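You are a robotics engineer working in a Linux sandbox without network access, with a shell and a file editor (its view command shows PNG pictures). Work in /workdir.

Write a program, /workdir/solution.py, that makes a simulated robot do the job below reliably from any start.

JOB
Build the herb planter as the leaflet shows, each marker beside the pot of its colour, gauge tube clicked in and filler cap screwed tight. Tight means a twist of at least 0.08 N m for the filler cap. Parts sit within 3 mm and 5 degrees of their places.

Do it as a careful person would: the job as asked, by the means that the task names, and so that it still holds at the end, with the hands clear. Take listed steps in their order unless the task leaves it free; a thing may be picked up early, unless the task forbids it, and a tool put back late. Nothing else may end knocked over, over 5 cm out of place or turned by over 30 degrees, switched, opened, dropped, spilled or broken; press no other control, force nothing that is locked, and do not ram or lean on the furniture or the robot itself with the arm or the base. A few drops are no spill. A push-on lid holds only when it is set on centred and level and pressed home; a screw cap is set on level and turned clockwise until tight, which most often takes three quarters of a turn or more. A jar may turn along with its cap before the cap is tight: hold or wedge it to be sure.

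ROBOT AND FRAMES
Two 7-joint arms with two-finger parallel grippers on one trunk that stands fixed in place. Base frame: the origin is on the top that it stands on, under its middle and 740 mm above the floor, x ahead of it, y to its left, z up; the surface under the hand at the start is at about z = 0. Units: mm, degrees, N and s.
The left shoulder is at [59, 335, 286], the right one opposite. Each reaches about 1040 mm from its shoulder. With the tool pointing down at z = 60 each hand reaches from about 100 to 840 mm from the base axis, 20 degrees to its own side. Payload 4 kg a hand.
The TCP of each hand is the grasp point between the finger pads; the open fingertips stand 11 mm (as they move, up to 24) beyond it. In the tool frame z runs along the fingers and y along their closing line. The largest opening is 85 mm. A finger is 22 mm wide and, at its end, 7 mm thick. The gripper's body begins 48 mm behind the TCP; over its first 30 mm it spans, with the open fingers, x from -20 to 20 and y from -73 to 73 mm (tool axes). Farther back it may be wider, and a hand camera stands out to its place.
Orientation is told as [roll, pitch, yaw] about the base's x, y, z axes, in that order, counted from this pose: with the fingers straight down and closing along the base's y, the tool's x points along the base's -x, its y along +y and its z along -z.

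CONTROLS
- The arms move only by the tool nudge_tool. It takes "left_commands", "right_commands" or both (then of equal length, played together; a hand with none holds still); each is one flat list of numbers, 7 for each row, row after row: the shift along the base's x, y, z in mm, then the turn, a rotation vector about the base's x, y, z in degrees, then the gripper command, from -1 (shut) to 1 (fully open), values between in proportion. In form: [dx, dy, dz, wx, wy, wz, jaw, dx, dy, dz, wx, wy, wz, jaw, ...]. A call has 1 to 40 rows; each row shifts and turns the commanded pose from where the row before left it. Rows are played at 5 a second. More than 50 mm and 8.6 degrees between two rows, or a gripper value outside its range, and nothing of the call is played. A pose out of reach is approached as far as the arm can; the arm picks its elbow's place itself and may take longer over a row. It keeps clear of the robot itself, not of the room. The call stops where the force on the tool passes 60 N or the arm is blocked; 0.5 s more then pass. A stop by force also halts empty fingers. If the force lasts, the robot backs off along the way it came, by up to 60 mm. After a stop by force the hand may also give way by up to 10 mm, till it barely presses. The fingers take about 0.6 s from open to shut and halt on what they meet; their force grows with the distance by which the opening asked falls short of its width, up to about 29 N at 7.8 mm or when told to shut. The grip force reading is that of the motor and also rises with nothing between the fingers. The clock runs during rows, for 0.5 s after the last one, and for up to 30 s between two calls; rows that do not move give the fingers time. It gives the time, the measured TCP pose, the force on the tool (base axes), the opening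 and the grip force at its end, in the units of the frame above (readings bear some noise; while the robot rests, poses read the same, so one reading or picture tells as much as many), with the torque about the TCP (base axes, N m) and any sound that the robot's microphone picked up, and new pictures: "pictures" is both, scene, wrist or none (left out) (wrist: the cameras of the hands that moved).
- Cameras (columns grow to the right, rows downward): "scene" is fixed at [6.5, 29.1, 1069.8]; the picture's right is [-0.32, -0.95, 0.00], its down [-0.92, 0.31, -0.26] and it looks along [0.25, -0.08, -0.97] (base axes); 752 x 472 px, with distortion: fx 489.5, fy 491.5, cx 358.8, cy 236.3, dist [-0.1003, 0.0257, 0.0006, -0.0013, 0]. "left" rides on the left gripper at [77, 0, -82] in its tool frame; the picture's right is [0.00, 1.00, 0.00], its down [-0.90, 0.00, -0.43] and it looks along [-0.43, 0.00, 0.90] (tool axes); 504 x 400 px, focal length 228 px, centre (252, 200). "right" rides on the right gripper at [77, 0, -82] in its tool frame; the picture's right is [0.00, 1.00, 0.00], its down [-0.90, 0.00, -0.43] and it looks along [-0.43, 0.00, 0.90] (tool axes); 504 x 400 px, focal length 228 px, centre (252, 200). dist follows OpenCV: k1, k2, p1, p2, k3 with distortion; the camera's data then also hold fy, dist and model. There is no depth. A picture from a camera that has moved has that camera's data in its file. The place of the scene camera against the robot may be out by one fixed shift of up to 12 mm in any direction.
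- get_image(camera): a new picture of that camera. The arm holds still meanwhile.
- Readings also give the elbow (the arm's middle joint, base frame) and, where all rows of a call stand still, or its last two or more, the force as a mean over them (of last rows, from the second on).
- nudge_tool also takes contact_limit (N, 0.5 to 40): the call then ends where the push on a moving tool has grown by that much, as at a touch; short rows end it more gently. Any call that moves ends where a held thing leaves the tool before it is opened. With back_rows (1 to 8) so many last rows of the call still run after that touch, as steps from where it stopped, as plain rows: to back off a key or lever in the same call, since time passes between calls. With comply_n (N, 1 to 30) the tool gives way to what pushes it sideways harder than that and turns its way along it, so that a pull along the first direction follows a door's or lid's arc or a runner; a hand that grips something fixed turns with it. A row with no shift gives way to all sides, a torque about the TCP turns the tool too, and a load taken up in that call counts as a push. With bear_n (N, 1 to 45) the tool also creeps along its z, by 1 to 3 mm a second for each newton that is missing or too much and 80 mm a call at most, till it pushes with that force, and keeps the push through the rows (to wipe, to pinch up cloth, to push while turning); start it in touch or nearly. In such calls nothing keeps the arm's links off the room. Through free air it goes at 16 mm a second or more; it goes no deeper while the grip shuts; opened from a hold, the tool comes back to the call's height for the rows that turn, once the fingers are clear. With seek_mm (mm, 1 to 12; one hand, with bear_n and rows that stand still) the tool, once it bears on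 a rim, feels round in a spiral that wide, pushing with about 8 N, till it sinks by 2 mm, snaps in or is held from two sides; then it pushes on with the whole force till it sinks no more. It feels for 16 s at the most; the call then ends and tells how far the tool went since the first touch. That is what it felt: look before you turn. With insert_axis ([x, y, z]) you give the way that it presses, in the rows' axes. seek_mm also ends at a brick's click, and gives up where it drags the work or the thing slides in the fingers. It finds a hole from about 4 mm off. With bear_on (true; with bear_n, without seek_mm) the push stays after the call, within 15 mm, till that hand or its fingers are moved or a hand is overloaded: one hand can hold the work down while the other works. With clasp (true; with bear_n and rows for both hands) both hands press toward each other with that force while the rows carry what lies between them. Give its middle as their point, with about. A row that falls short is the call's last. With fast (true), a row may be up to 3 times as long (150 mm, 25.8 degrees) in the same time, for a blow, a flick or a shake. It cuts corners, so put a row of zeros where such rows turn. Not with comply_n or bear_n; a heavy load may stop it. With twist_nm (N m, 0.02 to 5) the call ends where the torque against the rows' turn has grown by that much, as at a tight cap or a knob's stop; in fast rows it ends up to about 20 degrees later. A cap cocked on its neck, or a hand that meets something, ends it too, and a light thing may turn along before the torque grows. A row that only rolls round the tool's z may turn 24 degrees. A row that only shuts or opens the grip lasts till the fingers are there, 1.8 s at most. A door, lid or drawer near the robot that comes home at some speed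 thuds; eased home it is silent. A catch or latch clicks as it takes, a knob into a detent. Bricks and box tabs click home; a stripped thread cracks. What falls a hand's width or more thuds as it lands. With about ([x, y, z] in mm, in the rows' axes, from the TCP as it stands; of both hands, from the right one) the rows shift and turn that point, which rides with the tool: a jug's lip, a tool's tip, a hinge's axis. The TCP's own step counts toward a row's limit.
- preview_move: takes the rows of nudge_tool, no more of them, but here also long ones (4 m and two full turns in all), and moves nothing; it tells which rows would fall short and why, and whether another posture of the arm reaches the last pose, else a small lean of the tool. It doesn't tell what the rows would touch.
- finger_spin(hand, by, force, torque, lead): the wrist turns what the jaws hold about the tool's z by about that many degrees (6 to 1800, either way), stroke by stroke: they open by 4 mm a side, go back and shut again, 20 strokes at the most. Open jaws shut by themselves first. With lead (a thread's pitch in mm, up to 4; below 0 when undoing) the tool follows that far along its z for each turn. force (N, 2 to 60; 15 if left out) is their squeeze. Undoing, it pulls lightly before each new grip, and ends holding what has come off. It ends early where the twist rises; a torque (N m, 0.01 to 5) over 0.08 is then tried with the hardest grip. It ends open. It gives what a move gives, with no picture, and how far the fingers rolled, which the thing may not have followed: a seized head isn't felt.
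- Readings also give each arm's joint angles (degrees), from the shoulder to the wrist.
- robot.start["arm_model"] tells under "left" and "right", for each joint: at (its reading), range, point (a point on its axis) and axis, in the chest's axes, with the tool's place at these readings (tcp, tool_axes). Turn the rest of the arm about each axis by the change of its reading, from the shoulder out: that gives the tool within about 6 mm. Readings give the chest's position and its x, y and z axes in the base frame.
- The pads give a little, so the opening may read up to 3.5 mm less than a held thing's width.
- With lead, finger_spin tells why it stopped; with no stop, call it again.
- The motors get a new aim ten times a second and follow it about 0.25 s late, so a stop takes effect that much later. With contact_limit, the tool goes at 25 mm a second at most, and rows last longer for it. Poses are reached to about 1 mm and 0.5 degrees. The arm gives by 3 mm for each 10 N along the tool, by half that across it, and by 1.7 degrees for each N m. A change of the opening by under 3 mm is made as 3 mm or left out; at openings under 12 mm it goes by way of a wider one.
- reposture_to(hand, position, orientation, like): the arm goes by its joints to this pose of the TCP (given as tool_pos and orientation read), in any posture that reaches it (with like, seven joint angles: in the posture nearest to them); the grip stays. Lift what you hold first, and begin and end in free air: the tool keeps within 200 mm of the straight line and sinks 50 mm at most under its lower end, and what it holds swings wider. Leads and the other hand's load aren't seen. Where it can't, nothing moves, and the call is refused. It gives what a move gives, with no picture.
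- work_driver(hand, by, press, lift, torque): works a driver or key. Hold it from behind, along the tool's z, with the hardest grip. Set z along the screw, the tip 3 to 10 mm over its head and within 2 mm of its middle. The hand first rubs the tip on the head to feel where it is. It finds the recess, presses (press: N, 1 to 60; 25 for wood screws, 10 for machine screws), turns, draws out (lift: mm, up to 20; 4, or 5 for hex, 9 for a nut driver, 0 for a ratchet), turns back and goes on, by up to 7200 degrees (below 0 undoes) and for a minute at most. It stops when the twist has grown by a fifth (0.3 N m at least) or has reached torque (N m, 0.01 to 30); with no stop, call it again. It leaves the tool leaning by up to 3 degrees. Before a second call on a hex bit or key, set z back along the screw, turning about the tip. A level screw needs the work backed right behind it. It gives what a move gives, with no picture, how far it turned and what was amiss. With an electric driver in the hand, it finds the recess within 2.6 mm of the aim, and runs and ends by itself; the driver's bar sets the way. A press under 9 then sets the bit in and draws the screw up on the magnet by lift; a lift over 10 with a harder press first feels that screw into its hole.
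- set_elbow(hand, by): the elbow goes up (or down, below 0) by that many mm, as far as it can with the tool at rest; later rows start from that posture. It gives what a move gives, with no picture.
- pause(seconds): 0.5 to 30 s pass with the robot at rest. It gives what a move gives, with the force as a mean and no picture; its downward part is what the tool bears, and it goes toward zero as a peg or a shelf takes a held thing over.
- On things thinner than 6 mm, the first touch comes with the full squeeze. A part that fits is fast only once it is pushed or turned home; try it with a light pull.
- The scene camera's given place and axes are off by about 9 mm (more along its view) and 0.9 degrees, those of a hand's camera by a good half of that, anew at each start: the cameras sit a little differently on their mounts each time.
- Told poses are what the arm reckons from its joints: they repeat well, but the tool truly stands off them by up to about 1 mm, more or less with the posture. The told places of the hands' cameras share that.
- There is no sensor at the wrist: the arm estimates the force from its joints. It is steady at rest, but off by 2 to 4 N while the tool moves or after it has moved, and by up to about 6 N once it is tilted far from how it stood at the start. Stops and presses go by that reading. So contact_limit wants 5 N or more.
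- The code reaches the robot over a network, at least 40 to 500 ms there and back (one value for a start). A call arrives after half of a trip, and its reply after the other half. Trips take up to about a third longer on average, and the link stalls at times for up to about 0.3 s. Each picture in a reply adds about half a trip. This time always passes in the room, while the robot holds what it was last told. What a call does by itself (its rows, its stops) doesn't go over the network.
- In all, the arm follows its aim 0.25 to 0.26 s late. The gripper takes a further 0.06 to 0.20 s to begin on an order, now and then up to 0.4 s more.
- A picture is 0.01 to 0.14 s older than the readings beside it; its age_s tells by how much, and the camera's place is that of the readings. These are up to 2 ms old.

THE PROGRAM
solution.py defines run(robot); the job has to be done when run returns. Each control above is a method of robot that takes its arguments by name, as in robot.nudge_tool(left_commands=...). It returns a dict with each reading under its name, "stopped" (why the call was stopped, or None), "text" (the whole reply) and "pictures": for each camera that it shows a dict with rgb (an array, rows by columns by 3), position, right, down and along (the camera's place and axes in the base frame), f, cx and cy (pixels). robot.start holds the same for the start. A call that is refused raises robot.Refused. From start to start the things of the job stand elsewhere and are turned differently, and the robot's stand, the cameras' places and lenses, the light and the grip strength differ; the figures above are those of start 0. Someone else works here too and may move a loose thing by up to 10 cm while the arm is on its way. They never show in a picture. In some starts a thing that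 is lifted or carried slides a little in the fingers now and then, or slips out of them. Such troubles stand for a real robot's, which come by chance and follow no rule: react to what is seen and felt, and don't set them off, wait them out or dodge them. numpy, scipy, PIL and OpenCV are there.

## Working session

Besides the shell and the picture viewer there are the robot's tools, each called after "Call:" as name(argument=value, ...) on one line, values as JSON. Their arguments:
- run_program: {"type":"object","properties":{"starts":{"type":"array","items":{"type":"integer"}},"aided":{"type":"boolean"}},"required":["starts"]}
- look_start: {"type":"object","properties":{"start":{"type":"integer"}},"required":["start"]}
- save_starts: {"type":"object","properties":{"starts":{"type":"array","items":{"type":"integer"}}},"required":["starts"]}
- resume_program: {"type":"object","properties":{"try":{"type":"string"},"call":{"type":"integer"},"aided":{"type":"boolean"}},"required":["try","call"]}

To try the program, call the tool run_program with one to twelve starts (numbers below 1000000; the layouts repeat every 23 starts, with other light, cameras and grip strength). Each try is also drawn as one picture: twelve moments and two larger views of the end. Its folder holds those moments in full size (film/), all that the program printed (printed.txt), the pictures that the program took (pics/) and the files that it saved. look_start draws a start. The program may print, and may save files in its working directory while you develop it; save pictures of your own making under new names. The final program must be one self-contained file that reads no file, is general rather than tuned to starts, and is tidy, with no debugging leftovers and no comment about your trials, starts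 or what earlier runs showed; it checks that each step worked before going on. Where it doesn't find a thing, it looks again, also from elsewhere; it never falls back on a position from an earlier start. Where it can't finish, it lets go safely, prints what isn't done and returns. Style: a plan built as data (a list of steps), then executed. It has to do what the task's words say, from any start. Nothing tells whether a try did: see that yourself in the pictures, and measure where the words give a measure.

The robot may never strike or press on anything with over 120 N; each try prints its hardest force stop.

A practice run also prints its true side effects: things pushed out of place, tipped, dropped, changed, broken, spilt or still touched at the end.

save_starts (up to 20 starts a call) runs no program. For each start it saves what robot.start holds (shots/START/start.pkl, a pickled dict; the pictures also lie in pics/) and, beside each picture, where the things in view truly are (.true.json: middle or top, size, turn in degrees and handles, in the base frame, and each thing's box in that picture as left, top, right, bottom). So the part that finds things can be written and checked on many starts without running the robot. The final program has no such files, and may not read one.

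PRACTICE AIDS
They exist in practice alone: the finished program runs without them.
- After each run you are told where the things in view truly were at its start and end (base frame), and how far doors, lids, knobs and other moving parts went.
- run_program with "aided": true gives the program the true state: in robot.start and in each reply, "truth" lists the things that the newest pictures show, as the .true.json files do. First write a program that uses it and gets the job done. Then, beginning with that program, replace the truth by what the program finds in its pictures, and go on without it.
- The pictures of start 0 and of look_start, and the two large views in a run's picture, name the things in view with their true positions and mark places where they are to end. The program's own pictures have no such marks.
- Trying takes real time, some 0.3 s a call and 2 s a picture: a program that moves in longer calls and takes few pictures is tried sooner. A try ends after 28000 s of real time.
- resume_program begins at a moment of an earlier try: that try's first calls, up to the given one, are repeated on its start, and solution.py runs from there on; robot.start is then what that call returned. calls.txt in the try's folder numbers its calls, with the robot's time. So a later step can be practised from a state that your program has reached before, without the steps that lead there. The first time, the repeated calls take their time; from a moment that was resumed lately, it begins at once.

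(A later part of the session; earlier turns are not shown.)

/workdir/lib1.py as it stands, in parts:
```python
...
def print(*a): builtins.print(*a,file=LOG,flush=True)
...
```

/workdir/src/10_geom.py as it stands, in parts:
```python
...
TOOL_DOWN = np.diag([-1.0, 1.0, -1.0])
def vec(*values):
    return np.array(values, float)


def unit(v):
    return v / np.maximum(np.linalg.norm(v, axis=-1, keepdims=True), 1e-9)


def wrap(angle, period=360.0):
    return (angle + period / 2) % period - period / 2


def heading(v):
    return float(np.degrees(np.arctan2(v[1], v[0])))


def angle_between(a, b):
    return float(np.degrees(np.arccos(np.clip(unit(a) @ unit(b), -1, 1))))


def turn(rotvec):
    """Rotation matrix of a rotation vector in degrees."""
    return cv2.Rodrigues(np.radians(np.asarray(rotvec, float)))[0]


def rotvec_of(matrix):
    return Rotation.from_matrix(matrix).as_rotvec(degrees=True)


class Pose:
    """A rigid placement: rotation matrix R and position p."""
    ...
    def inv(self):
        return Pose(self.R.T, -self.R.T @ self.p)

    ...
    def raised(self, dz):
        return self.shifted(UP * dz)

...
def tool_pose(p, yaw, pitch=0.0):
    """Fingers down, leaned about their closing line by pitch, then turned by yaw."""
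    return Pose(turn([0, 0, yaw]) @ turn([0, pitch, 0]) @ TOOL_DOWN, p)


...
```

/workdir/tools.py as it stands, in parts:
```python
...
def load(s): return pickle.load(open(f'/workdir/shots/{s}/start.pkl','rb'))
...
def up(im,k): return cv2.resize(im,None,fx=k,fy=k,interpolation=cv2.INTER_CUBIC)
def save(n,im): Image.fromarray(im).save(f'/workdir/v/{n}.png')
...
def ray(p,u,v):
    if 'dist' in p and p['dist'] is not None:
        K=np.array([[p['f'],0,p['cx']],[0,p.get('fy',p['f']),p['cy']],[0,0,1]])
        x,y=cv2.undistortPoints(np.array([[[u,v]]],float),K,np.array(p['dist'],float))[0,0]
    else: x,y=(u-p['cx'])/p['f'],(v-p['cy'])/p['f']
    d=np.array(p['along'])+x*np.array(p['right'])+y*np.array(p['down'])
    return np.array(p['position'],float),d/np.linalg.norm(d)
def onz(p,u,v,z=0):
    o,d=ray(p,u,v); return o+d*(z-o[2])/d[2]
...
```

View /workdir/v/a.png

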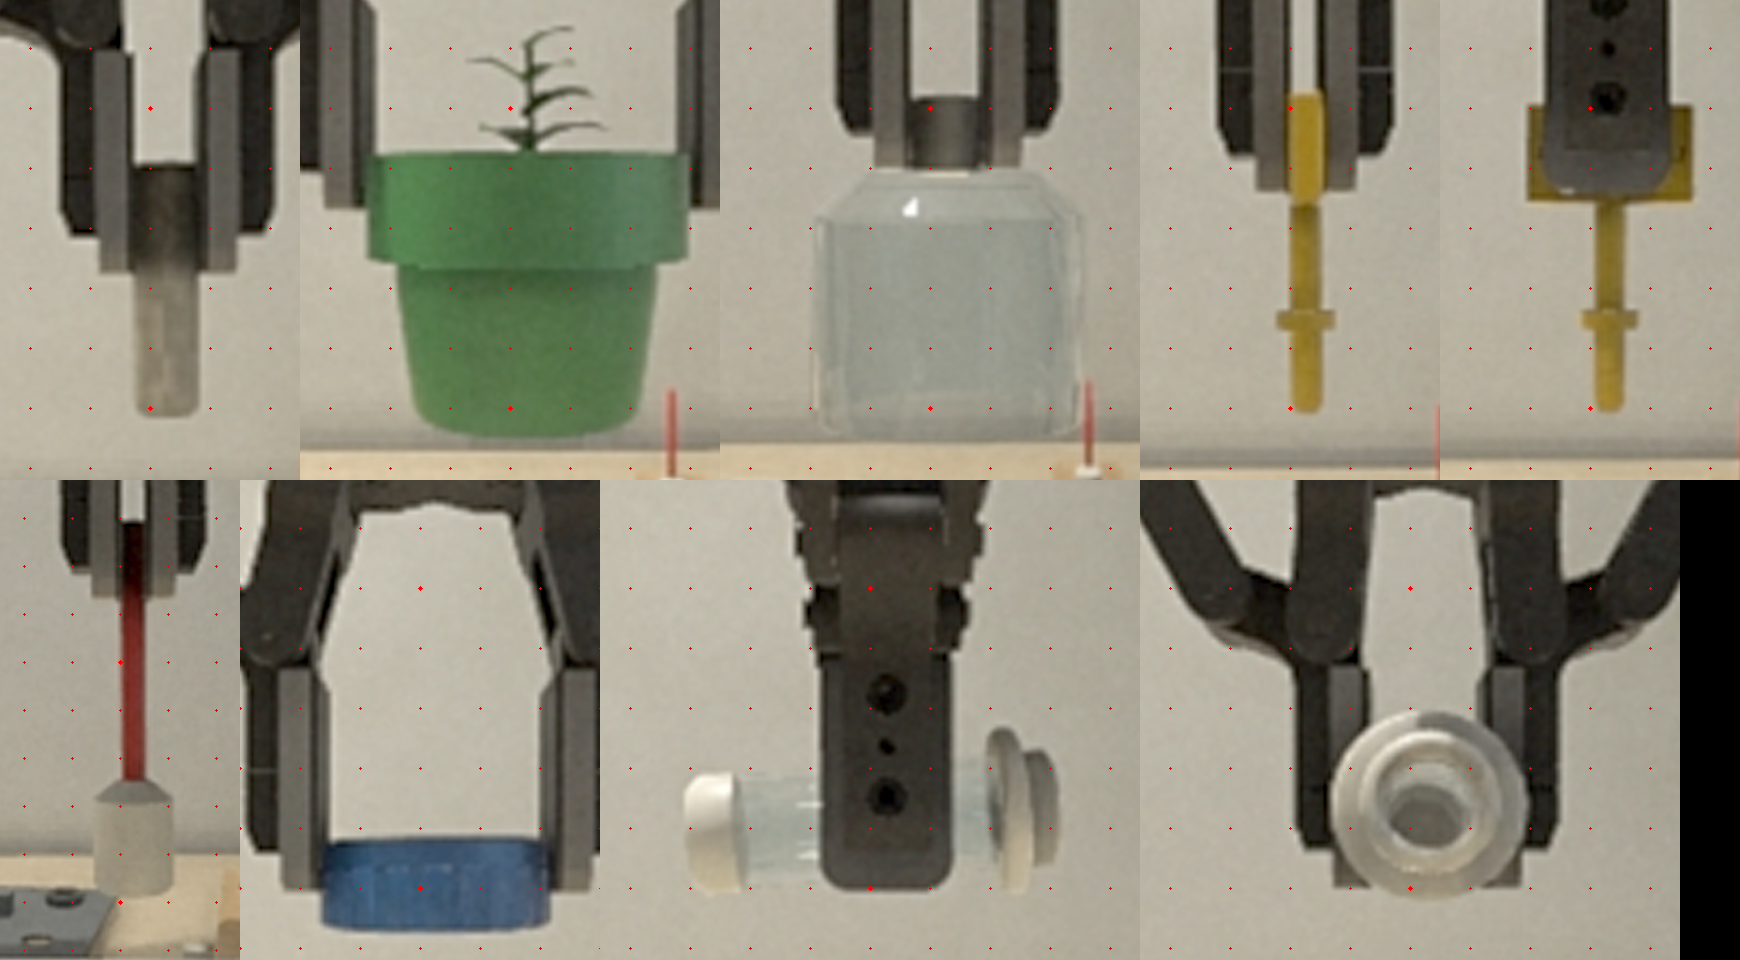

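View /workdir/v/b.png

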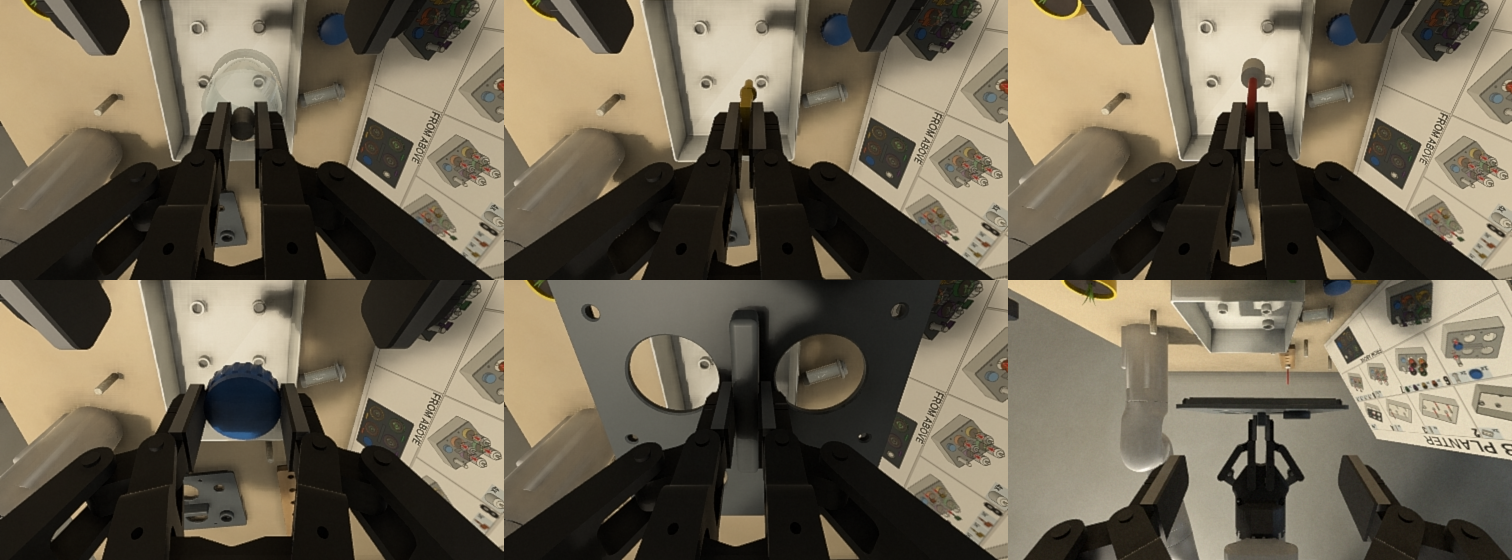

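```bash
cd /workdir; cat > a7.py <<'EOF'
from tools import *
np.set_printoptions(precision=0,suppress=True,linewidth=170)
def top(p,foot,head,z0):
    F=onz(p,*foot,z0); o,d=ray(p,*head); t=((F-o)[:2]@d[:2])/(d[:2]@d[:2]); return F,o+t*d
p=load(10)['pictures']['scene']
print('cab',top(p,(897-752,928-472),(832-752,760-472),-740),top(p,(985-752,875-472),(948-752,700-472),-740))
print('table',[onz(p,u-752,v-472) for u,v in [(952,747),(1115,861),(1307,698),(1157,636)]])
print('wall',onz(p,1400-752,868-472,-740),onz(p,1130-752,722-472,-740))
p=load(24)['pictures']['scene']
save('a',up(p['rgb'][230:400,380:540].copy(),4))
for u,v in [(1150-752,1238-944),(1246-752,1266-944),(1200-752,1245-944),(1283-752,950-944)]:
    o,d=ray(p,u,v); print('mast y=0',o+d*(-o[1]/d[1]))
for i in range(0,26,2): s=load(i); print(i,np.array(s['left_joint angles']),np.array(s['right_joint angles']))
p=load(17)['pictures']['scene']
print('table17',[onz(p,u,v-944) for u,v in [(141,1237),(368,1400),(597,1159)]],top(p,(135,1410-944),(133,1176-944),-740))
EOF
python3 a7.py
```

```text
cab (array([ 720.,  920., -740.]), array([726., 940., 166.])) (array([ 680.,  493., -740.]), array([688., 508., 203.]))
table [array([690., 525.,   0.]), array([-123.,  510.,   -0.]), array([-120., -682.,    0.]), array([ 689., -672.,    0.])]
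wall [-687. -815. -740.] [ 978. -818. -740.]
mast y=0 [97.  0. 89.]
mast y=0 [-106.    0.  105.]
mast y=0 [-15.   0. 111.]
mast y=0 [-128.    0.  572.]
0 [-12.  28. -41.  88.  19.  71. 149.] [-12.  16. -47.  84.  12.  85. 146.]
2 [ 10.  19. -27.  80.   8.  83. 144.] [-32.  21. -73.  88.  20.  86. 139.]
4 [-34.  35. -67.  84.  33.  82. 146.] [ -2.  21. -41.  84.  14.  80. 140.]
6 [  30.   27.   55.   80.  -22.   84. -156.] [  3.  23. -36.  90.  14.  72. 139.]
8 [  27.   25.   63.   82.  -22.   86. -145.] [  8.  23. -32.  86.  12.  74. 139.]
10 [   4.   17.   32.   84.   -9.   82. -152.] [ 48.  26.  -1.  84.   0.  70. 131.]
12 [ -6.  17. -41.  84.  11.  83. 145.] [  1.  22. -39.  84.  14.  80. 139.]
14 [-39.  31. -92.  89.  31.  92. 128.] [-23.  31. -59.  85.  27.  79. 142.]
16 [-48.  32. -99.  95.  32.  91. 128.] [  2.  20. -37.  83.  12.  80. 141.]
18 [-31.   6. -49.  94.   4.  82. 162.] [  4.  17. -31.  80.   9.  85. 146.]
20 [   4.   10.   29.   90.   -5.   81. -155.] [ 46.  22.  -0.  85.   0.  73. 134.]
22 [ -9.  16. -40.  93.  10.  75. 148.] [ -4.  20. -41.  86.  13.  79. 142.]
24 [-21.  23. -41.  95.  16.  68. 156.] [ 10.  24. -29.  86.  12.  73. 139.]
table17 [array([731., 702.,   0.]), array([-74., 693.,   0.]), array([ -72., -504.,    0.])] (array([ 834.,  845., -740.]), array([752., 671., 178.]))
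```

View /workdir/v/a.png

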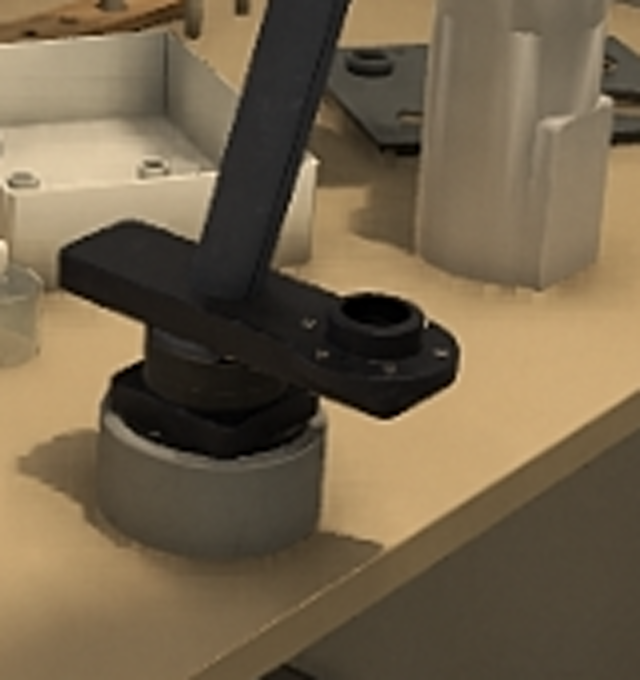

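```bash
cd /workdir; df -h . | tail -1; cat > src/30_arm.py <<'EOF'


# ---------------------------------------------------------------- arms

UPPER_ARM, FOREARM, WRIST_TO_TCP = 420.8, 314.4, 309.5
WRIST_NEAR, WRIST_FAR = 256.0, 715.0
FULL_OPENING = 85.0
CAMERA_TILT = 25.5
MOUNT = Pose(turn([0, -CAMERA_TILT, 0]) @ turn([0, 0, 90]), (77, 0, -82))


class Trouble(Exception):
    """A step went wrong in a way that another attempt may mend."""


class Posture:
    """The arm with its elbow up, for one pose of the tool."""

    def __init__(self, shoulder, tool):
        self.shoulder, self.tool = shoulder, tool
        axis = tool.R[:, 2]
        self.wrist = tool.p - WRIST_TO_TCP * axis
        out = self.wrist - shoulder
        self.span = float(np.linalg.norm(out))
        self.azimuth = heading(out)
        across = unit(vec(-out[1], out[0], 0))
        along = (self.span ** 2 + UPPER_ARM ** 2 - FOREARM ** 2) / (2 * self.span)
        self.elbow = (shoulder + along * unit(out)
                      + np.sqrt(max(UPPER_ARM ** 2 - along ** 2, 0)) * np.cross(unit(out), across))
        forearm = unit(self.wrist - self.elbow)
        self.bend = angle_between(forearm, axis)
        hinge = unit(np.cross(forearm, axis))
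        self.twist = angle_between(hinge, across)
        self.roll = heading((-hinge @ tool.R[:, 1], hinge @ tool.R[:, 0]))
        self.flat_roll = wrap(heading(tool.R[:, 1]) - 90 - self.azimuth - 180)

    def strain(self):
        """0 in easy postures, 1 or more at the joints' ends."""
        return max(0, (WRIST_NEAR + 40 - self.span) / 40, (self.span - WRIST_FAR + 50) / 50,
                   (self.bend - 90) / 20, (32 - self.bend) / 20, (self.twist - 50) / 50,
                   (abs(self.roll) - 125) / 37, (abs(self.flat_roll) - 125) / 37,
                   (110 - np.hypot(*(self.wrist - self.shoulder)[:2])) / 10 + 1)

    def bones(self):
        """Points along the arm, each with its radius."""
        t = np.linspace(0, 1, 9)[:, None]
        palm = self.tool(vec(0, 0, -70))
        chain = [self.shoulder, self.elbow, self.wrist, palm]
        points = [a + t * (b - a) for a, b in zip(chain, chain[1:])]
        hand = self.tool([[77, 0, -90], [0, 40, -40], [0, -40, -40], [0, 0, 0]])
        return np.vstack(points + [hand]), np.r_[np.full(18, 62.0), np.full(9, 50.0), 50, 35, 35, 35]


class Arm:
    """Moves one arm and keeps track of its commanded pose."""

    def __init__(self, robot, name):
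        self.robot, self.name = robot, name
        self.side = 1 if name == "left" else -1
        self.shoulder = vec(60, 330 * self.side, 285.7)
        self.reply = robot.start
        self.opening = FULL_OPENING
        self.aim, self.trust = self.told(), 1
        self.mount = MOUNT
        self.last_roll = self.side * self.read("joint angles")[6]

    def read(self, what):
        return np.array(self.reply[f"{self.name}_{what}"], float)

    @property
    def width(self):
        return float(self.read("gripper_width"))

    def told(self):
        picture = (self.reply.get("pictures") or {}).get(self.name)
        if picture is not None:
            return camera_pose(picture) @ MOUNT.inv()
        spin = Rotation.from_euler("xyz", self.read("orientation"), degrees=True).as_matrix()
        return Pose(spin @ TOOL_DOWN, self.read("tool_pos"))

    def posture(self, tool):
        return Posture(self.shoulder, tool)

    def call(self, control, **arguments):
        """Run a control of the robot after which the commanded pose is not known."""
        self.reply = getattr(self.robot, control)(hand=self.name, **arguments)
        self.aim, self.trust = self.told(), 0
        return self.reply

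    def play(self, poses, hold=1, picture=False, **options):
        """Send the tool through the poses, one a row; gives the reason if it was stopped."""
        poses = list(poses) + [poses[-1] if poses else self.aim] * hold
        jaw = float(np.clip(2 * self.opening / FULL_OPENING - 1, -1, 1))
        for first in range(0, len(poses), 40):
            rows = []
            for pose in poses[first:first + 40]:
                rows += [*(pose.p - self.aim.p), *rotvec_of(pose.R @ self.aim.R.T), jaw]
                self.aim = pose
            if picture and first + 40 >= len(poses):
                options["pictures"] = "wrist"
            self.reply = self.robot.nudge_tool(**{f"{self.name}_commands": [float(x) for x in rows]}, **options)
            if self.reply["stopped"] or "bear_n" in options:
                self.aim, self.trust = self.told(), 0
                return self.reply["stopped"]
        return None

    def note_rest(self):
        """In free air the told pose tells where the commanded one is."""
        told = self.told()
        self.trust = min(self.trust + 1, 5)
        self.aim = Pose(turn(rotvec_of(told.R @ self.aim.R.T) / self.trust) @ self.aim.R,
                        self.aim.p + (told.p - self.aim.p) / self.trust)

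    def line(self, target, step=45.0, start=None):
        """Poses along the straight way to target."""
        start = start or self.aim
        spin = rotvec_of(target.R @ start.R.T)
        count = int(max(1, np.ceil(np.linalg.norm(target.p - start.p) / step), np.ceil(np.linalg.norm(spin) / 8)))
        return [Pose(turn(spin * t) @ start.R, start.p + t * (target.p - start.p))
                for t in np.arange(1, count + 1) / count]

    def sweep(self, target, start=None, near=WRIST_NEAR + 15, step=45.0):
        """Poses along a way to target that bends round the shoulder and turns the wrist the way it can."""
        ends = [start or self.aim, target]
        rolls = [self.posture(pose).flat_roll for pose in ends]
        if start is None:
            rolls[0] = -self.last_roll + wrap(rolls[0] + self.last_roll)
        leans = [turn([0, 0, 90 - heading(pose.R[:, 1])]) @ pose.R for pose in ends]
        lean_spin = rotvec_of(leans[1] @ leans[0].T)
        wrists = [self.posture(pose).wrist - self.shoulder for pose in ends]
        near = min(near, *(np.linalg.norm(w) for w in wrists))
        path, last = [], ends[0]
        for t in np.linspace(0, 1, 241)[1:]:
            out = wrists[0] + t * (wrists[1] - wrists[0])
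            least = np.sqrt(max(near ** 2 - out[2] ** 2, min(200, *(np.hypot(*w[:2]) for w in wrists)) ** 2))
            out[:2] *= max(1, least / np.hypot(*out[:2]))
            R = turn([0, 0, heading(out) + 180 + rolls[0] + t * (rolls[1] - rolls[0])]) @ turn(lean_spin * t) @ leans[0]
            pose = Pose(R, self.shoulder + out + WRIST_TO_TCP * R[:, 2])
            if np.linalg.norm(pose.p - last.p) > step - 5 or np.trace(pose.R @ last.R.T) < 1 + 2 * np.cos(np.radians(6.7)):
                path += self.line(pose, step + 4, last)
                last = pose
        return path + self.line(target, step + 4, last)

    def follow(self, path, picture=False, hold=1):
        """Go along a path through free air; raises Trouble unless the tool gets there."""
        target = path[-1]
        stopped = self.play(path, hold, picture)
        self.last_roll = self.side * self.read("joint angles")[6]
        if stopped:
            raise Trouble(f"the {self.name} arm was stopped: {stopped}")
        told = self.told()
        if np.linalg.norm(told.p - target.p) > 6 or np.linalg.norm(rotvec_of(told.R @ target.R.T)) > 3:
            self.aim, self.trust = told, 0
            raise Trouble(f"the {self.name} arm fell short")
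        self.note_rest()

    def grip(self, opening):
        self.opening = float(np.clip(opening, 0, FULL_OPENING))
        self.play([], hold=2)
        return self.width

    def raise_elbow(self):
        """Bring a swung elbow back up, where the planned postures have it."""
        if self.posture(self.aim).elbow[2] - self.read("elbow")[2] > 12:
            self.call("set_elbow", by=300)
            self.last_roll = self.side * self.read("joint angles")[6]

    def picture(self):
        if self.name not in (self.reply.get("pictures") or {}):
            reply = self.robot.get_image(camera=self.name)
            self.reply = {**self.reply, **reply}
        return self.reply["pictures"][self.name]


def camera_pose(picture):
    u, _, vt = np.linalg.svd(np.array([picture["right"], picture["down"], picture["along"]], float).T)
    return Pose(u @ vt, picture["position"])
EOF
cat > src/dbg.py <<'EOF'


import builtins, json, time, traceback
LOG = open('log.txt', 'w')
np.set_printoptions(precision=1, suppress=True, linewidth=200)
def log(*a): builtins.print(*a, file=LOG, flush=True)
META = open('meta.jsonl', 'w')
def mark(arm, label):
    p = arm.picture()
    META.write(json.dumps(dict(label=label, hand=arm.name, pos=[float(x) for x in p['position']], width=arm.width, t=arm.reply['t'])) + '\n'); META.flush()
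EOF
cat > src/x_survey.py <<'EOF'


def eye_pose(eye, yaw, pitch):
    R = tool_pose((0, 0, 0), yaw, pitch).R
    return Pose(R, vec(*eye) - R @ MOUNT.p)

def looking_at(spot, distance, yaw, pitch):
    R = tool_pose((0, 0, 0), yaw, pitch).R
    return eye_pose(spot - distance * (R @ MOUNT.R[:, 2]), yaw, pitch)

SURVEY = [((440, 60, 350), 120, 15), ((470, 250, 350), 180, 12), ((430, 390, 340), 100, -5), ((300, 430, 340), 150, -5),
          ((310, 170, 340), 180, 0), ((220, 40, 340), 90, 15)]

def run(robot):
    arms = {n: Arm(robot, n) for n in ('left', 'right')}
    tank = [t for t in robot.start['truth'] if t['name'] == 'planter tank'][0] if isinstance(robot.start['truth'], list) else None
    log(type(robot.start['truth']), tank)
    def go(a, pose, label=None):
        try:
            a.follow(a.sweep(pose), picture=bool(label))
        except Trouble as e: log('TROUBLE', e)
        P = a.posture(pose)
        log(a.name, label, pose.p, 'span %.0f bend %.0f twist %.0f roll %.0f flat %.0f' % (P.span, P.bend, P.twist, P.roll, P.flat_roll), P.elbow, a.read('elbow'), a.read('joint angles'), a.reply['t'])
        if label: mark(a, label)
    park = {n: tool_pose((310, 470 * a.side, 380), 110 * a.side) for n, a in arms.items()}
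    for a in arms.values():
        a.follow(a.line(Pose(a.aim.R, (min(a.aim.p[0], 430), a.aim.p[1], 340))))
    for n in ('left', 'right'):
        go(arms[n], park[n]); arms[n].raise_elbow()
    for n in ('right', 'left'):
        a = arms[n]
        for eye, yaw, pitch in SURVEY[::-1]:
            go(a, eye_pose(vec(*eye) * (1, a.side, 1), yaw * a.side, pitch), 'survey')
        T = vec(*tank['centre'])
        az = heading(T - a.shoulder)
        for rel, pitch, d in ((50, 0, 270), (130, 12, 250), (215, -8, 270), (300, 8, 250)):
            pose = looking_at(T, d, az + rel * a.side, pitch)
            if a.posture(pose).strain() < 1: go(a, pose, 'calib')
        go(a, a.aim.raised(100))
        go(a, park[n]); a.raise_elbow()
EOF
cat src/10_geom.py src/30_arm.py src/dbg.py src/x_survey.py > solution.py; python3 - <<'EOF'
import os; os.chdir('/tmp'); exec(open('/workdir/solution.py').read())
print(MOUNT.R.T)
for side,p,yaw,pit,j in [(-1,[305.4,-114.7,148.6],-90,-15,[42.6,23.7,-10.1,112.4,15.8,57.4,27.7]),(-1,[440.7,-560.9,200.3],-90,0,[-33.2,24.3,-2.4,96.2,0.9,59.2,120.6]),(1,[466.9,209.3,203.4],90,0,[10.0,22.0,-9.0,99.7,4.3,58.3,69.5]),(1,[467.3,174,115.4],90,-20,[30.7,37.5,-2.8,95.5,21.1,60.4,44.1])]:
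    P=Posture(vec(60,330*side,285.7),tool_pose(p,yaw,pit)); print(P.azimuth,P.bend,P.twist,P.roll,P.flat_roll,P.elbow,j)
EOF
```

```text
/dev/vda        252G  1.6G   80G   2% /
[[ 0.   1.   0. ]
 [-0.9  0.  -0.4]
 [-0.4  0.   0.9]]
50.282728421857286 56.3947839911284 11.453498565403171 32.34600303067941 39.717271578142686 [ 165.3 -203.2  672.9] [42.6, 23.7, -10.1, 112.4, 15.8, 57.4, 27.7]
-31.23741120567101 59.61514286202769 0.0 121.23741120567101 121.23741120567104 [ 208.8 -420.3  668.8] [-33.2, 24.3, -2.4, 96.2, 0.9, 59.2, 120.6]
-16.5220986768651 58.6372940841224 0.0 -73.4779013231349 -73.4779013231349 [209.5 285.6 676.5] [10.0, 22.0, -9.0, 99.7, 4.3, 58.3, 69.5]
-32.73716919921397 59.58336219848671 19.48800389305962 -45.463774854921226 -57.26283080078602 [274.  192.4 620.8] [30.7, 37.5, -2.8, 95.5, 21.1, 60.4, 44.1]
```

Call:
run_program(starts=[0,4,7,17], aided=true)

```text
start 0: the program ran to its end; ended at 97 s after 28 calls; force stops 0; side effects: none; picture: runs/007_start0/film.png
truly, at the start (base frame, mm): planter tank middle [305.0, -188.0, 30.0], turned -90.0 degrees; planter deck middle [197.0, -535.0, 16.0], turned 8.0 degrees; wick middle [453.0, -386.0, 23.0], turned -138.0 degrees; green herb pot middle [358.0, -13.0, 36.0], turned -30.0 degrees; clear dome middle [221.0, 182.0, 29.0], turned 4.0 degrees; green marker middle [445.0, 70.0, 28.0], turned -3.0 degrees; wick middle [122.0, -226.0, 23.0], turned -168.0 degrees; purple herb pot middle [136.0, 125.0, 36.0], turned -27.0 degrees; clear dome middle [380.0, 299.0, 29.0], turned 30.0 degrees; purple marker middle [467.0, 209.0, 33.0], turned -90.0 degrees; wick middle [364.0, -363.0, 23.0], turned -104.0 degrees; yellow herb pot middle [112.0, -72.0, 36.0], turned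 -11.0 degrees; clear dome middle [554.0, 161.0, 29.0], turned 1.0 degrees; yellow marker middle [449.0, -41.0, 28.0], turned -2.0 degrees; wick middle [563.0, -534.0, 23.0], turned 101.0 degrees; orange herb pot middle [358.0, 115.0, 36.0], turned -37.0 degrees
truly, at the end (base frame, mm): planter tank middle [305.0, -188.0, 30.0], turned -90.0 degrees; planter deck middle [197.0, -535.0, 16.0], turned 8.0 degrees; wick middle [453.0, -386.0, 23.0], turned -138.0 degrees; green herb pot middle [358.0, -13.0, 36.0], turned -30.0 degrees; clear dome middle [221.0, 182.0, 29.0], turned 4.0 degrees; green marker middle [445.0, 70.0, 28.0], turned -3.0 degrees; wick middle [122.0, -226.0, 23.0], turned -168.0 degrees; purple herb pot middle [136.0, 125.0, 36.0], turned -27.0 degrees; clear dome middle [380.0, 299.0, 29.0], turned 30.0 degrees; purple marker middle [467.0, 209.0, 33.0], turned -90.0 degrees; wick middle [364.0, -363.0, 23.0], turned -104.0 degrees; yellow herb pot middle [112.0, -72.0, 36.0], turned -11.0 degrees; clear dome middle [554.0, 161.0, 29.0], turned 1.0 degrees; yellow marker middle [449.0, -41.0, 28.0], turned -2.0 degrees; wick middle [563.0, -534.0, 23.0], turned 101.0 degrees; orange herb pot middle [358.0, 115.0, 36.0], turned -37.0 degrees

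start 4: the program ran to its end; ended at 90 s after 28 calls; force stops 0; side effects: none; picture: runs/007_start4/film.png
truly, at the start (base frame, mm): planter tank middle [286.0, -201.0, 30.0], turned -97.0 degrees; planter deck middle [250.0, -532.0, 16.0], turned -118.0 degrees; wick middle [456.0, -60.0, 23.0], turned 132.0 degrees; green herb pot middle [397.0, -12.0, 36.0], turned -90.0 degrees; clear dome middle [132.0, 145.0, 29.0], turned -130.0 degrees; green marker middle [560.0, 88.0, 28.0], turned -126.0 degrees; wick middle [440.0, -107.0, 23.0], turned 106.0 degrees; purple herb pot middle [153.0, 55.0, 36.0], turned -152.0 degrees; clear dome middle [201.0, 247.0, 29.0], turned 56.0 degrees; purple marker middle [538.0, 157.0, 28.0], turned -133.0 degrees; wick middle [437.0, -341.0, 23.0], turned -38.0 degrees; yellow herb pot middle [289.0, -11.0, 36.0], turned -78.0 degrees; clear dome middle [308.0, 213.0, 29.0], turned -39.0 degrees; yellow marker middle [517.0, 14.0, 10.0], turned -78.0 degrees; wick middle [546.0, -469.0, 23.0], turned -132.0 degrees; orange herb pot middle [297.0, 78.0, 36.0], turned -77.0 degrees
truly, at the end (base frame, mm): planter tank middle [286.0, -201.0, 30.0], turned -97.0 degrees; planter deck middle [250.0, -532.0, 16.0], turned -118.0 degrees; green herb pot middle [397.0, -12.0, 36.0], turned -90.0 degrees; clear dome middle [132.0, 145.0, 29.0], turned -130.0 degrees; green marker middle [560.0, 88.0, 28.0], turned -126.0 degrees; wick middle [440.0, -107.0, 23.0], turned 106.0 degrees; purple herb pot middle [153.0, 55.0, 36.0], turned -152.0 degrees; clear dome middle [201.0, 247.0, 29.0], turned 56.0 degrees; purple marker middle [538.0, 157.0, 28.0], turned -133.0 degrees; wick middle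 [437.0, -341.0, 23.0], turned -38.0 degrees; yellow herb pot middle [289.0, -11.0, 36.0], turned -78.0 degrees; clear dome middle [308.0, 213.0, 29.0], turned -39.0 degrees; yellow marker middle [517.0, 14.0, 10.0], turned -78.0 degrees; wick middle [546.0, -469.0, 23.0], turned -132.0 degrees; orange herb pot middle [297.0, 78.0, 36.0], turned -77.0 degrees; clear dome middle [404.0, 273.0, 29.0], turned 116.0 degrees

start 7: the program ran to its end; ended at 94 s after 31 calls; force stops 0; side effects: none; picture: runs/007_start7/film.png
truly, at the start (base frame, mm): planter tank middle [286.0, -195.0, 30.0], turned -93.0 degrees; planter deck middle [200.0, -535.0, 16.0], turned 93.0 degrees; wick middle [453.0, -324.0, 23.0], turned 72.0 degrees; green herb pot middle [339.0, -15.0, 36.0], turned 179.0 degrees; clear dome middle [263.0, 347.0, 29.0], turned -67.0 degrees; green marker middle [492.0, 44.0, 28.0], turned -32.0 degrees; wick middle [258.0, -374.0, 23.0], turned -94.0 degrees; purple herb pot middle [252.0, 13.0, 36.0], turned -98.0 degrees; clear dome middle [109.0, 144.0, 29.0], turned -56.0 degrees; purple marker middle [341.0, 86.0, 28.0], turned 82.0 degrees; wick middle [379.0, -352.0, 23.0], turned 67.0 degrees; yellow herb pot middle [87.0, -78.0, 36.0], turned -69.0 degrees; clear dome middle [227.0, 193.0, 29.0], turned 88.0 degrees; yellow marker middle [421.0, -101.0, 28.0], turned -89.0 degrees; wick middle [581.0, -479.0, 23.0], turned -102.0 degrees; orange herb pot middle [262.0, 113.0, 36.0], turned -96.0 degrees
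truly, at the end (base frame, mm): planter tank middle [286.0, -195.0, 30.0], turned -93.0 degrees; planter deck middle [200.0, -535.0, 16.0], turned 93.0 degrees; wick middle [453.0, -324.0, 23.0], turned 72.0 degrees; green herb pot middle [339.0, -15.0, 36.0], turned 179.0 degrees; clear dome middle [263.0, 347.0, 29.0], turned -67.0 degrees; green marker middle [492.0, 44.0, 28.0], turned -32.0 degrees; wick middle [258.0, -374.0, 23.0], turned -94.0 degrees; purple herb pot middle [252.0, 13.0, 36.0], turned -98.0 degrees; clear dome middle [109.0, 144.0, 29.0], turned -56.0 degrees; purple marker middle [341.0, 86.0, 28.0], turned 82.0 degrees; wick middle [379.0, -352.0, 23.0], turned 67.0 degrees; yellow herb pot middle [87.0, -78.0, 36.0], turned -69.0 degrees; clear dome middle [227.0, 193.0, 29.0], turned 88.0 degrees; yellow marker middle [421.0, -101.0, 28.0], turned -89.0 degrees; wick middle [581.0, -479.0, 23.0], turned -102.0 degrees; orange herb pot middle [262.0, 113.0, 36.0], turned -96.0 degrees

start 17: the program ran to its end; ended at 91 s after 29 calls; force stops 1, the hardest at 60 N; side effects: none; picture: runs/007_start17/film.png
truly, at the start (base frame, mm): planter tank middle [290.0, 56.0, 30.0], turned 172.0 degrees; planter deck middle [181.0, -164.0, 16.0], turned -174.0 degrees; wick middle [455.0, -78.0, 23.0], turned 33.0 degrees; green herb pot middle [392.0, 284.0, 36.0], turned -93.0 degrees; clear dome middle [618.0, 453.0, 29.0], turned -103.0 degrees; green marker middle [433.0, 372.0, 28.0], turned -157.0 degrees; wick middle [433.0, 187.0, 23.0], turned 19.0 degrees; purple herb pot middle [191.0, 281.0, 36.0], turned -15.0 degrees; clear dome middle [179.0, 372.0, 29.0], turned 101.0 degrees; purple marker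 middle [372.0, 526.0, 28.0], turned 146.0 degrees; wick middle [536.0, -212.0, 23.0], turned -73.0 degrees; yellow herb pot middle [305.0, 235.0, 36.0], turned -4.0 degrees; clear dome middle [274.0, 538.0, 29.0], turned -174.0 degrees; yellow marker middle [383.0, 365.0, 28.0], turned 156.0 degrees; orange herb pot middle [297.0, 369.0, 36.0], turned -116.0 degrees; clear dome middle [359.0, 460.0, 29.0], turned -142.0 degrees
truly, at the end (base frame, mm): planter tank middle [290.0, 56.0, 30.0], turned 172.0 degrees; planter deck middle [181.0, -164.0, 16.0], turned -174.0 degrees; wick middle [455.0, -78.0, 23.0], turned 33.0 degrees; green herb pot middle [392.0, 284.0, 36.0], turned -93.0 degrees; clear dome middle [618.0, 453.0, 29.0], turned -103.0 degrees; green marker middle [433.0, 372.0, 28.0], turned -157.0 degrees; wick middle [433.0, 187.0, 23.0], turned 19.0 degrees; purple herb pot middle [191.0, 281.0, 36.0], turned -15.0 degrees; clear dome middle [179.0, 372.0, 29.0], turned 101.0 degrees; purple marker middle [372.0, 526.0, 28.0], turned 146.0 degrees; wick middle [536.0, -212.0, 23.0], turned -73.0 degrees; yellow herb pot middle [305.0, 235.0, 36.0], turned -4.0 degrees; clear dome middle [274.0, 538.0, 29.0], turned -174.0 degrees; yellow marker middle [383.0, 365.0, 28.0], turned 156.0 degrees; orange herb pot middle [297.0, 369.0, 36.0], turned -116.0 degrees; clear dome middle [359.0, 460.0, 29.0], turned -142.0 degrees
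```

```bash
cd /workdir; cut -c1-210 runs/007_start17/log.txt | tail -n +2; grep -c TROUBLE runs/007_*/log.txt
```

```text
left None [310. 470. 380.] span 495 bend 87 twist 0 roll -99 flat -99 [ 36.  316.6 705.6] [ 29.  326.  705.1] [-18.2  -4.3  10.6  97.3   0.7  86.7  98.9] 9.9
TROUBLE the right arm fell short
right None [ 310. -470.  380.] span 495 bend 87 twist 0 roll 99 flat 99 [  36.  -316.6  705.6] [  17.2 -347.9  704. ] [14.7 -6.8 32.3 99.4  6.4 85.9 88.5] 14.1
TROUBLE the right arm fell short
right survey [220.  -93.2 240.9] span 339 bend 49 twist 14 roll 54 flat 46 [  28.5 -360.8  704.2] [   2.  -375.1  699.9] [ 33.7  -9.9  -3.3 130.7 -19.5  50.3  62.8] 16.9
right survey [ 233. -170.  258.] span 367 bend 64 twist 0 roll -43 flat -43 [  25.  -362.4  703.8] [  15.2 -352.   704.1] [ 19.4  -6.5 -20.  121.7  -2.9  64.3 -37.7] 20.5
TROUBLE the right arm fell short
right survey [ 227.4 -471.9  265. ] span 368 bend 68 twist 5 roll 62 flat 64 [  13.  -298.4  702.7] [ -54.  -390.1  687. ] [ 24.6 -18.3  39.1 125.9  13.6  70.9  36.3] 22.9
TROUBLE the right arm was stopped: stopped in row 4 (right hand): the force on the tool passed its limit at 60 N (the readings are from after the stop); the commanded pose is now the measured one
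right survey [ 415.4 -472.6  265. ] span 475 bend 66 twist 5 roll 96 flat 98 [ 145.  -357.4  696.9] [   4.1 -377.2  699.9] [ 33.8 -10.5  49.2 121.7  12.8  65.   59.3] 24.4
right survey [ 411.7 -250.   253.8] span 403 bend 50 twist 4 roll -18 flat -16 [  80.9 -324.2  705.9] [  78.1 -323.1  706. ] [ 41.2   2.   27.6 117.    1.6  48.9 -15.5] 26.8
right survey [ 413.4 -106.   250.9] span 438 bend 49 twist 11 roll 40 flat 34 [ 125.7 -297.6  700.1] [ 121.9 -288.1  700. ] [ 38.6   9.9  14.8 108.8 -14.6  50.4  44. ] 29.4
right calib [251.3  49.7 191.7] span 477 bend 57 twist 0 roll 126 flat 126 [ 133.1 -184.9  673.9] [ 160.  -196.9  673.1] [ 54.9  23.4 -11.5 100.4   5.6  56.6 120.6] 34.0
right calib [290.   56.1 176.9] span 454 bend 46 twist 14 roll 66 flat 57 [ 159.9 -200.6  673.5] [ 160.2 -199.8  672.9] [ 54.2  22.9   2.8 105.4 -15.8  46.5  68. ] 37.4
right calib [346.   81.2 184.7] span 576 bend 72 twist 4 roll -27 flat -29 [ 212.6 -128.8  622.3] [159.1 -82.  611. ] [ 69.5  38.9  29.7  78.3 -21.3  75.9 -13.4] 40.8
right calib [295.   47.  176.5] span 507 bend 62 twist 8 roll -127 flat -123 [ 153.1 -149.7  654.3] [ 28.9 -66.9 613.1] [ 98.5  38.2  58.4  95.8 -26.4  66.6 -94.9] 44.2
right None [295.   46.9 276.6] span 553 bend 78 twist 7 roll -125 flat -123 [ 135.6 -183.4  672.8] [  30.2 -107.   640.9] [ 99.9  31.6  61.6  85.1 -19.9  80.8 -99. ] 45.6
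TROUBLE the right arm was stopped: stopped in row 14 (right hand): the arm was blocked (upper arm on something outside); the commanded pose is now the measured one
right None [ 310. -470.  380.] span 495 bend 87 twist 0 roll 99 flat 99 [  36.  -316.6  705.6] [  75.2 -429.9  693.7] [ 94.2 -14.6  52.3 109.8  13.9  75.9 -23.5] 49.6
left survey [220.   93.2 240.9] span 339 bend 49 twist 14 roll -54 flat -46 [ 28.5 360.8 704.2] [ 11.9 343.9 704. ] [  8.8  -6.3 -31.3 127.  -19.4  50.1  61.2] 52.6
left survey [233. 170. 258.] span 367 bend 64 twist 0 roll 43 flat 43 [ 25.  362.4 703.8] [ -7.  326.  700.9] [-10.1  -8.5 -45.1 121.2  -6.4  64.8 -32. ] 56.2
left survey [227.4 471.9 265. ] span 368 bend 68 twist 5 roll -62 flat -64 [ 13.  298.4 702.7] [  0.2 321.  702.1] [-14.2  -8.5  17.4 122.5   7.6  68.4  58.5] 58.8
left survey [415.4 472.6 265. ] span 475 bend 66 twist 5 roll -96 flat -98 [145.  357.4 696.9] [146.9 348.  696.9] [ -8.3  11.9  11.7 101.6   2.9  65.8  98.5] 61.2
left survey [411.7 250.  253.8] span 403 bend 50 twist 4 roll 18 flat 16 [ 80.9 324.2 705.9] [ 81.  329.1 706.1] [ 17.7   2.8   2.4 115.7   4.   50.  -17.6] 64.4
left survey [413.4 106.  250.9] span 438 bend 49 twist 11 roll -40 flat -34 [125.7 297.6 700.1] [129.  308.1 699.9] [ 22.   10.   -4.9 108.7  -9.5  49.   38.6] 67.0
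left calib [250.8  56.  191.7] span 397 bend 51 twist 0 roll -125 flat -125 [110.3 257.7 697.2] [152.3 284.9 693.9] [ 29.7  14.5 -30.3 115.6   8.8  52.2 115.1] 71.4
left calib [290.   55.9 176.9] span 374 bend 41 twist 16 roll -70 flat -59 [129.6 269.2 696.2] [144.9 288.9 696. ] [ 28.9  13.2 -14.3 120.7 -10.7  40.4  65.1] 74.7
left calib [349.3  40.1 184.7] span 492 bend 64 twist 4 roll 25 flat 27 [196.5 205.8 663.9] [186.9 197.9 665. ] [ 47.6  25.7   7.9  97.8  -7.8  64.  -21.4] 78.1
left calib [293.5  65.7 176.5] span 424 bend 55 twist 8 roll 129 flat 124 [138.1 221.2 684.6] [ 93.9 186.1 680.1] [  79.1   20.1   32.3  112.    -4.3   54.9 -115.5] 81.5
left None [293.5  65.6 276.4] span 479 bend 73 twist 7 roll 127 flat 124 [108.4 262.6 698.2] [ 80.1 241.  697.1] [  81.1   12.    33.   100.9    0.5   73.  -118.6] 82.9
left None [310. 470. 380.] span 495 bend 87 twist 0 roll -99 flat -99 [ 36.  316.6 705.6] [ 43.1 609.9 598.9] [ 84.8 -42.6  55.4  98.   35.5 106.2  42.9] 87.9
runs/007_start0/log.txt:0
runs/007_start17/log.txt:5
runs/007_start4/log.txt:0
runs/007_start7/log.txt:4
```

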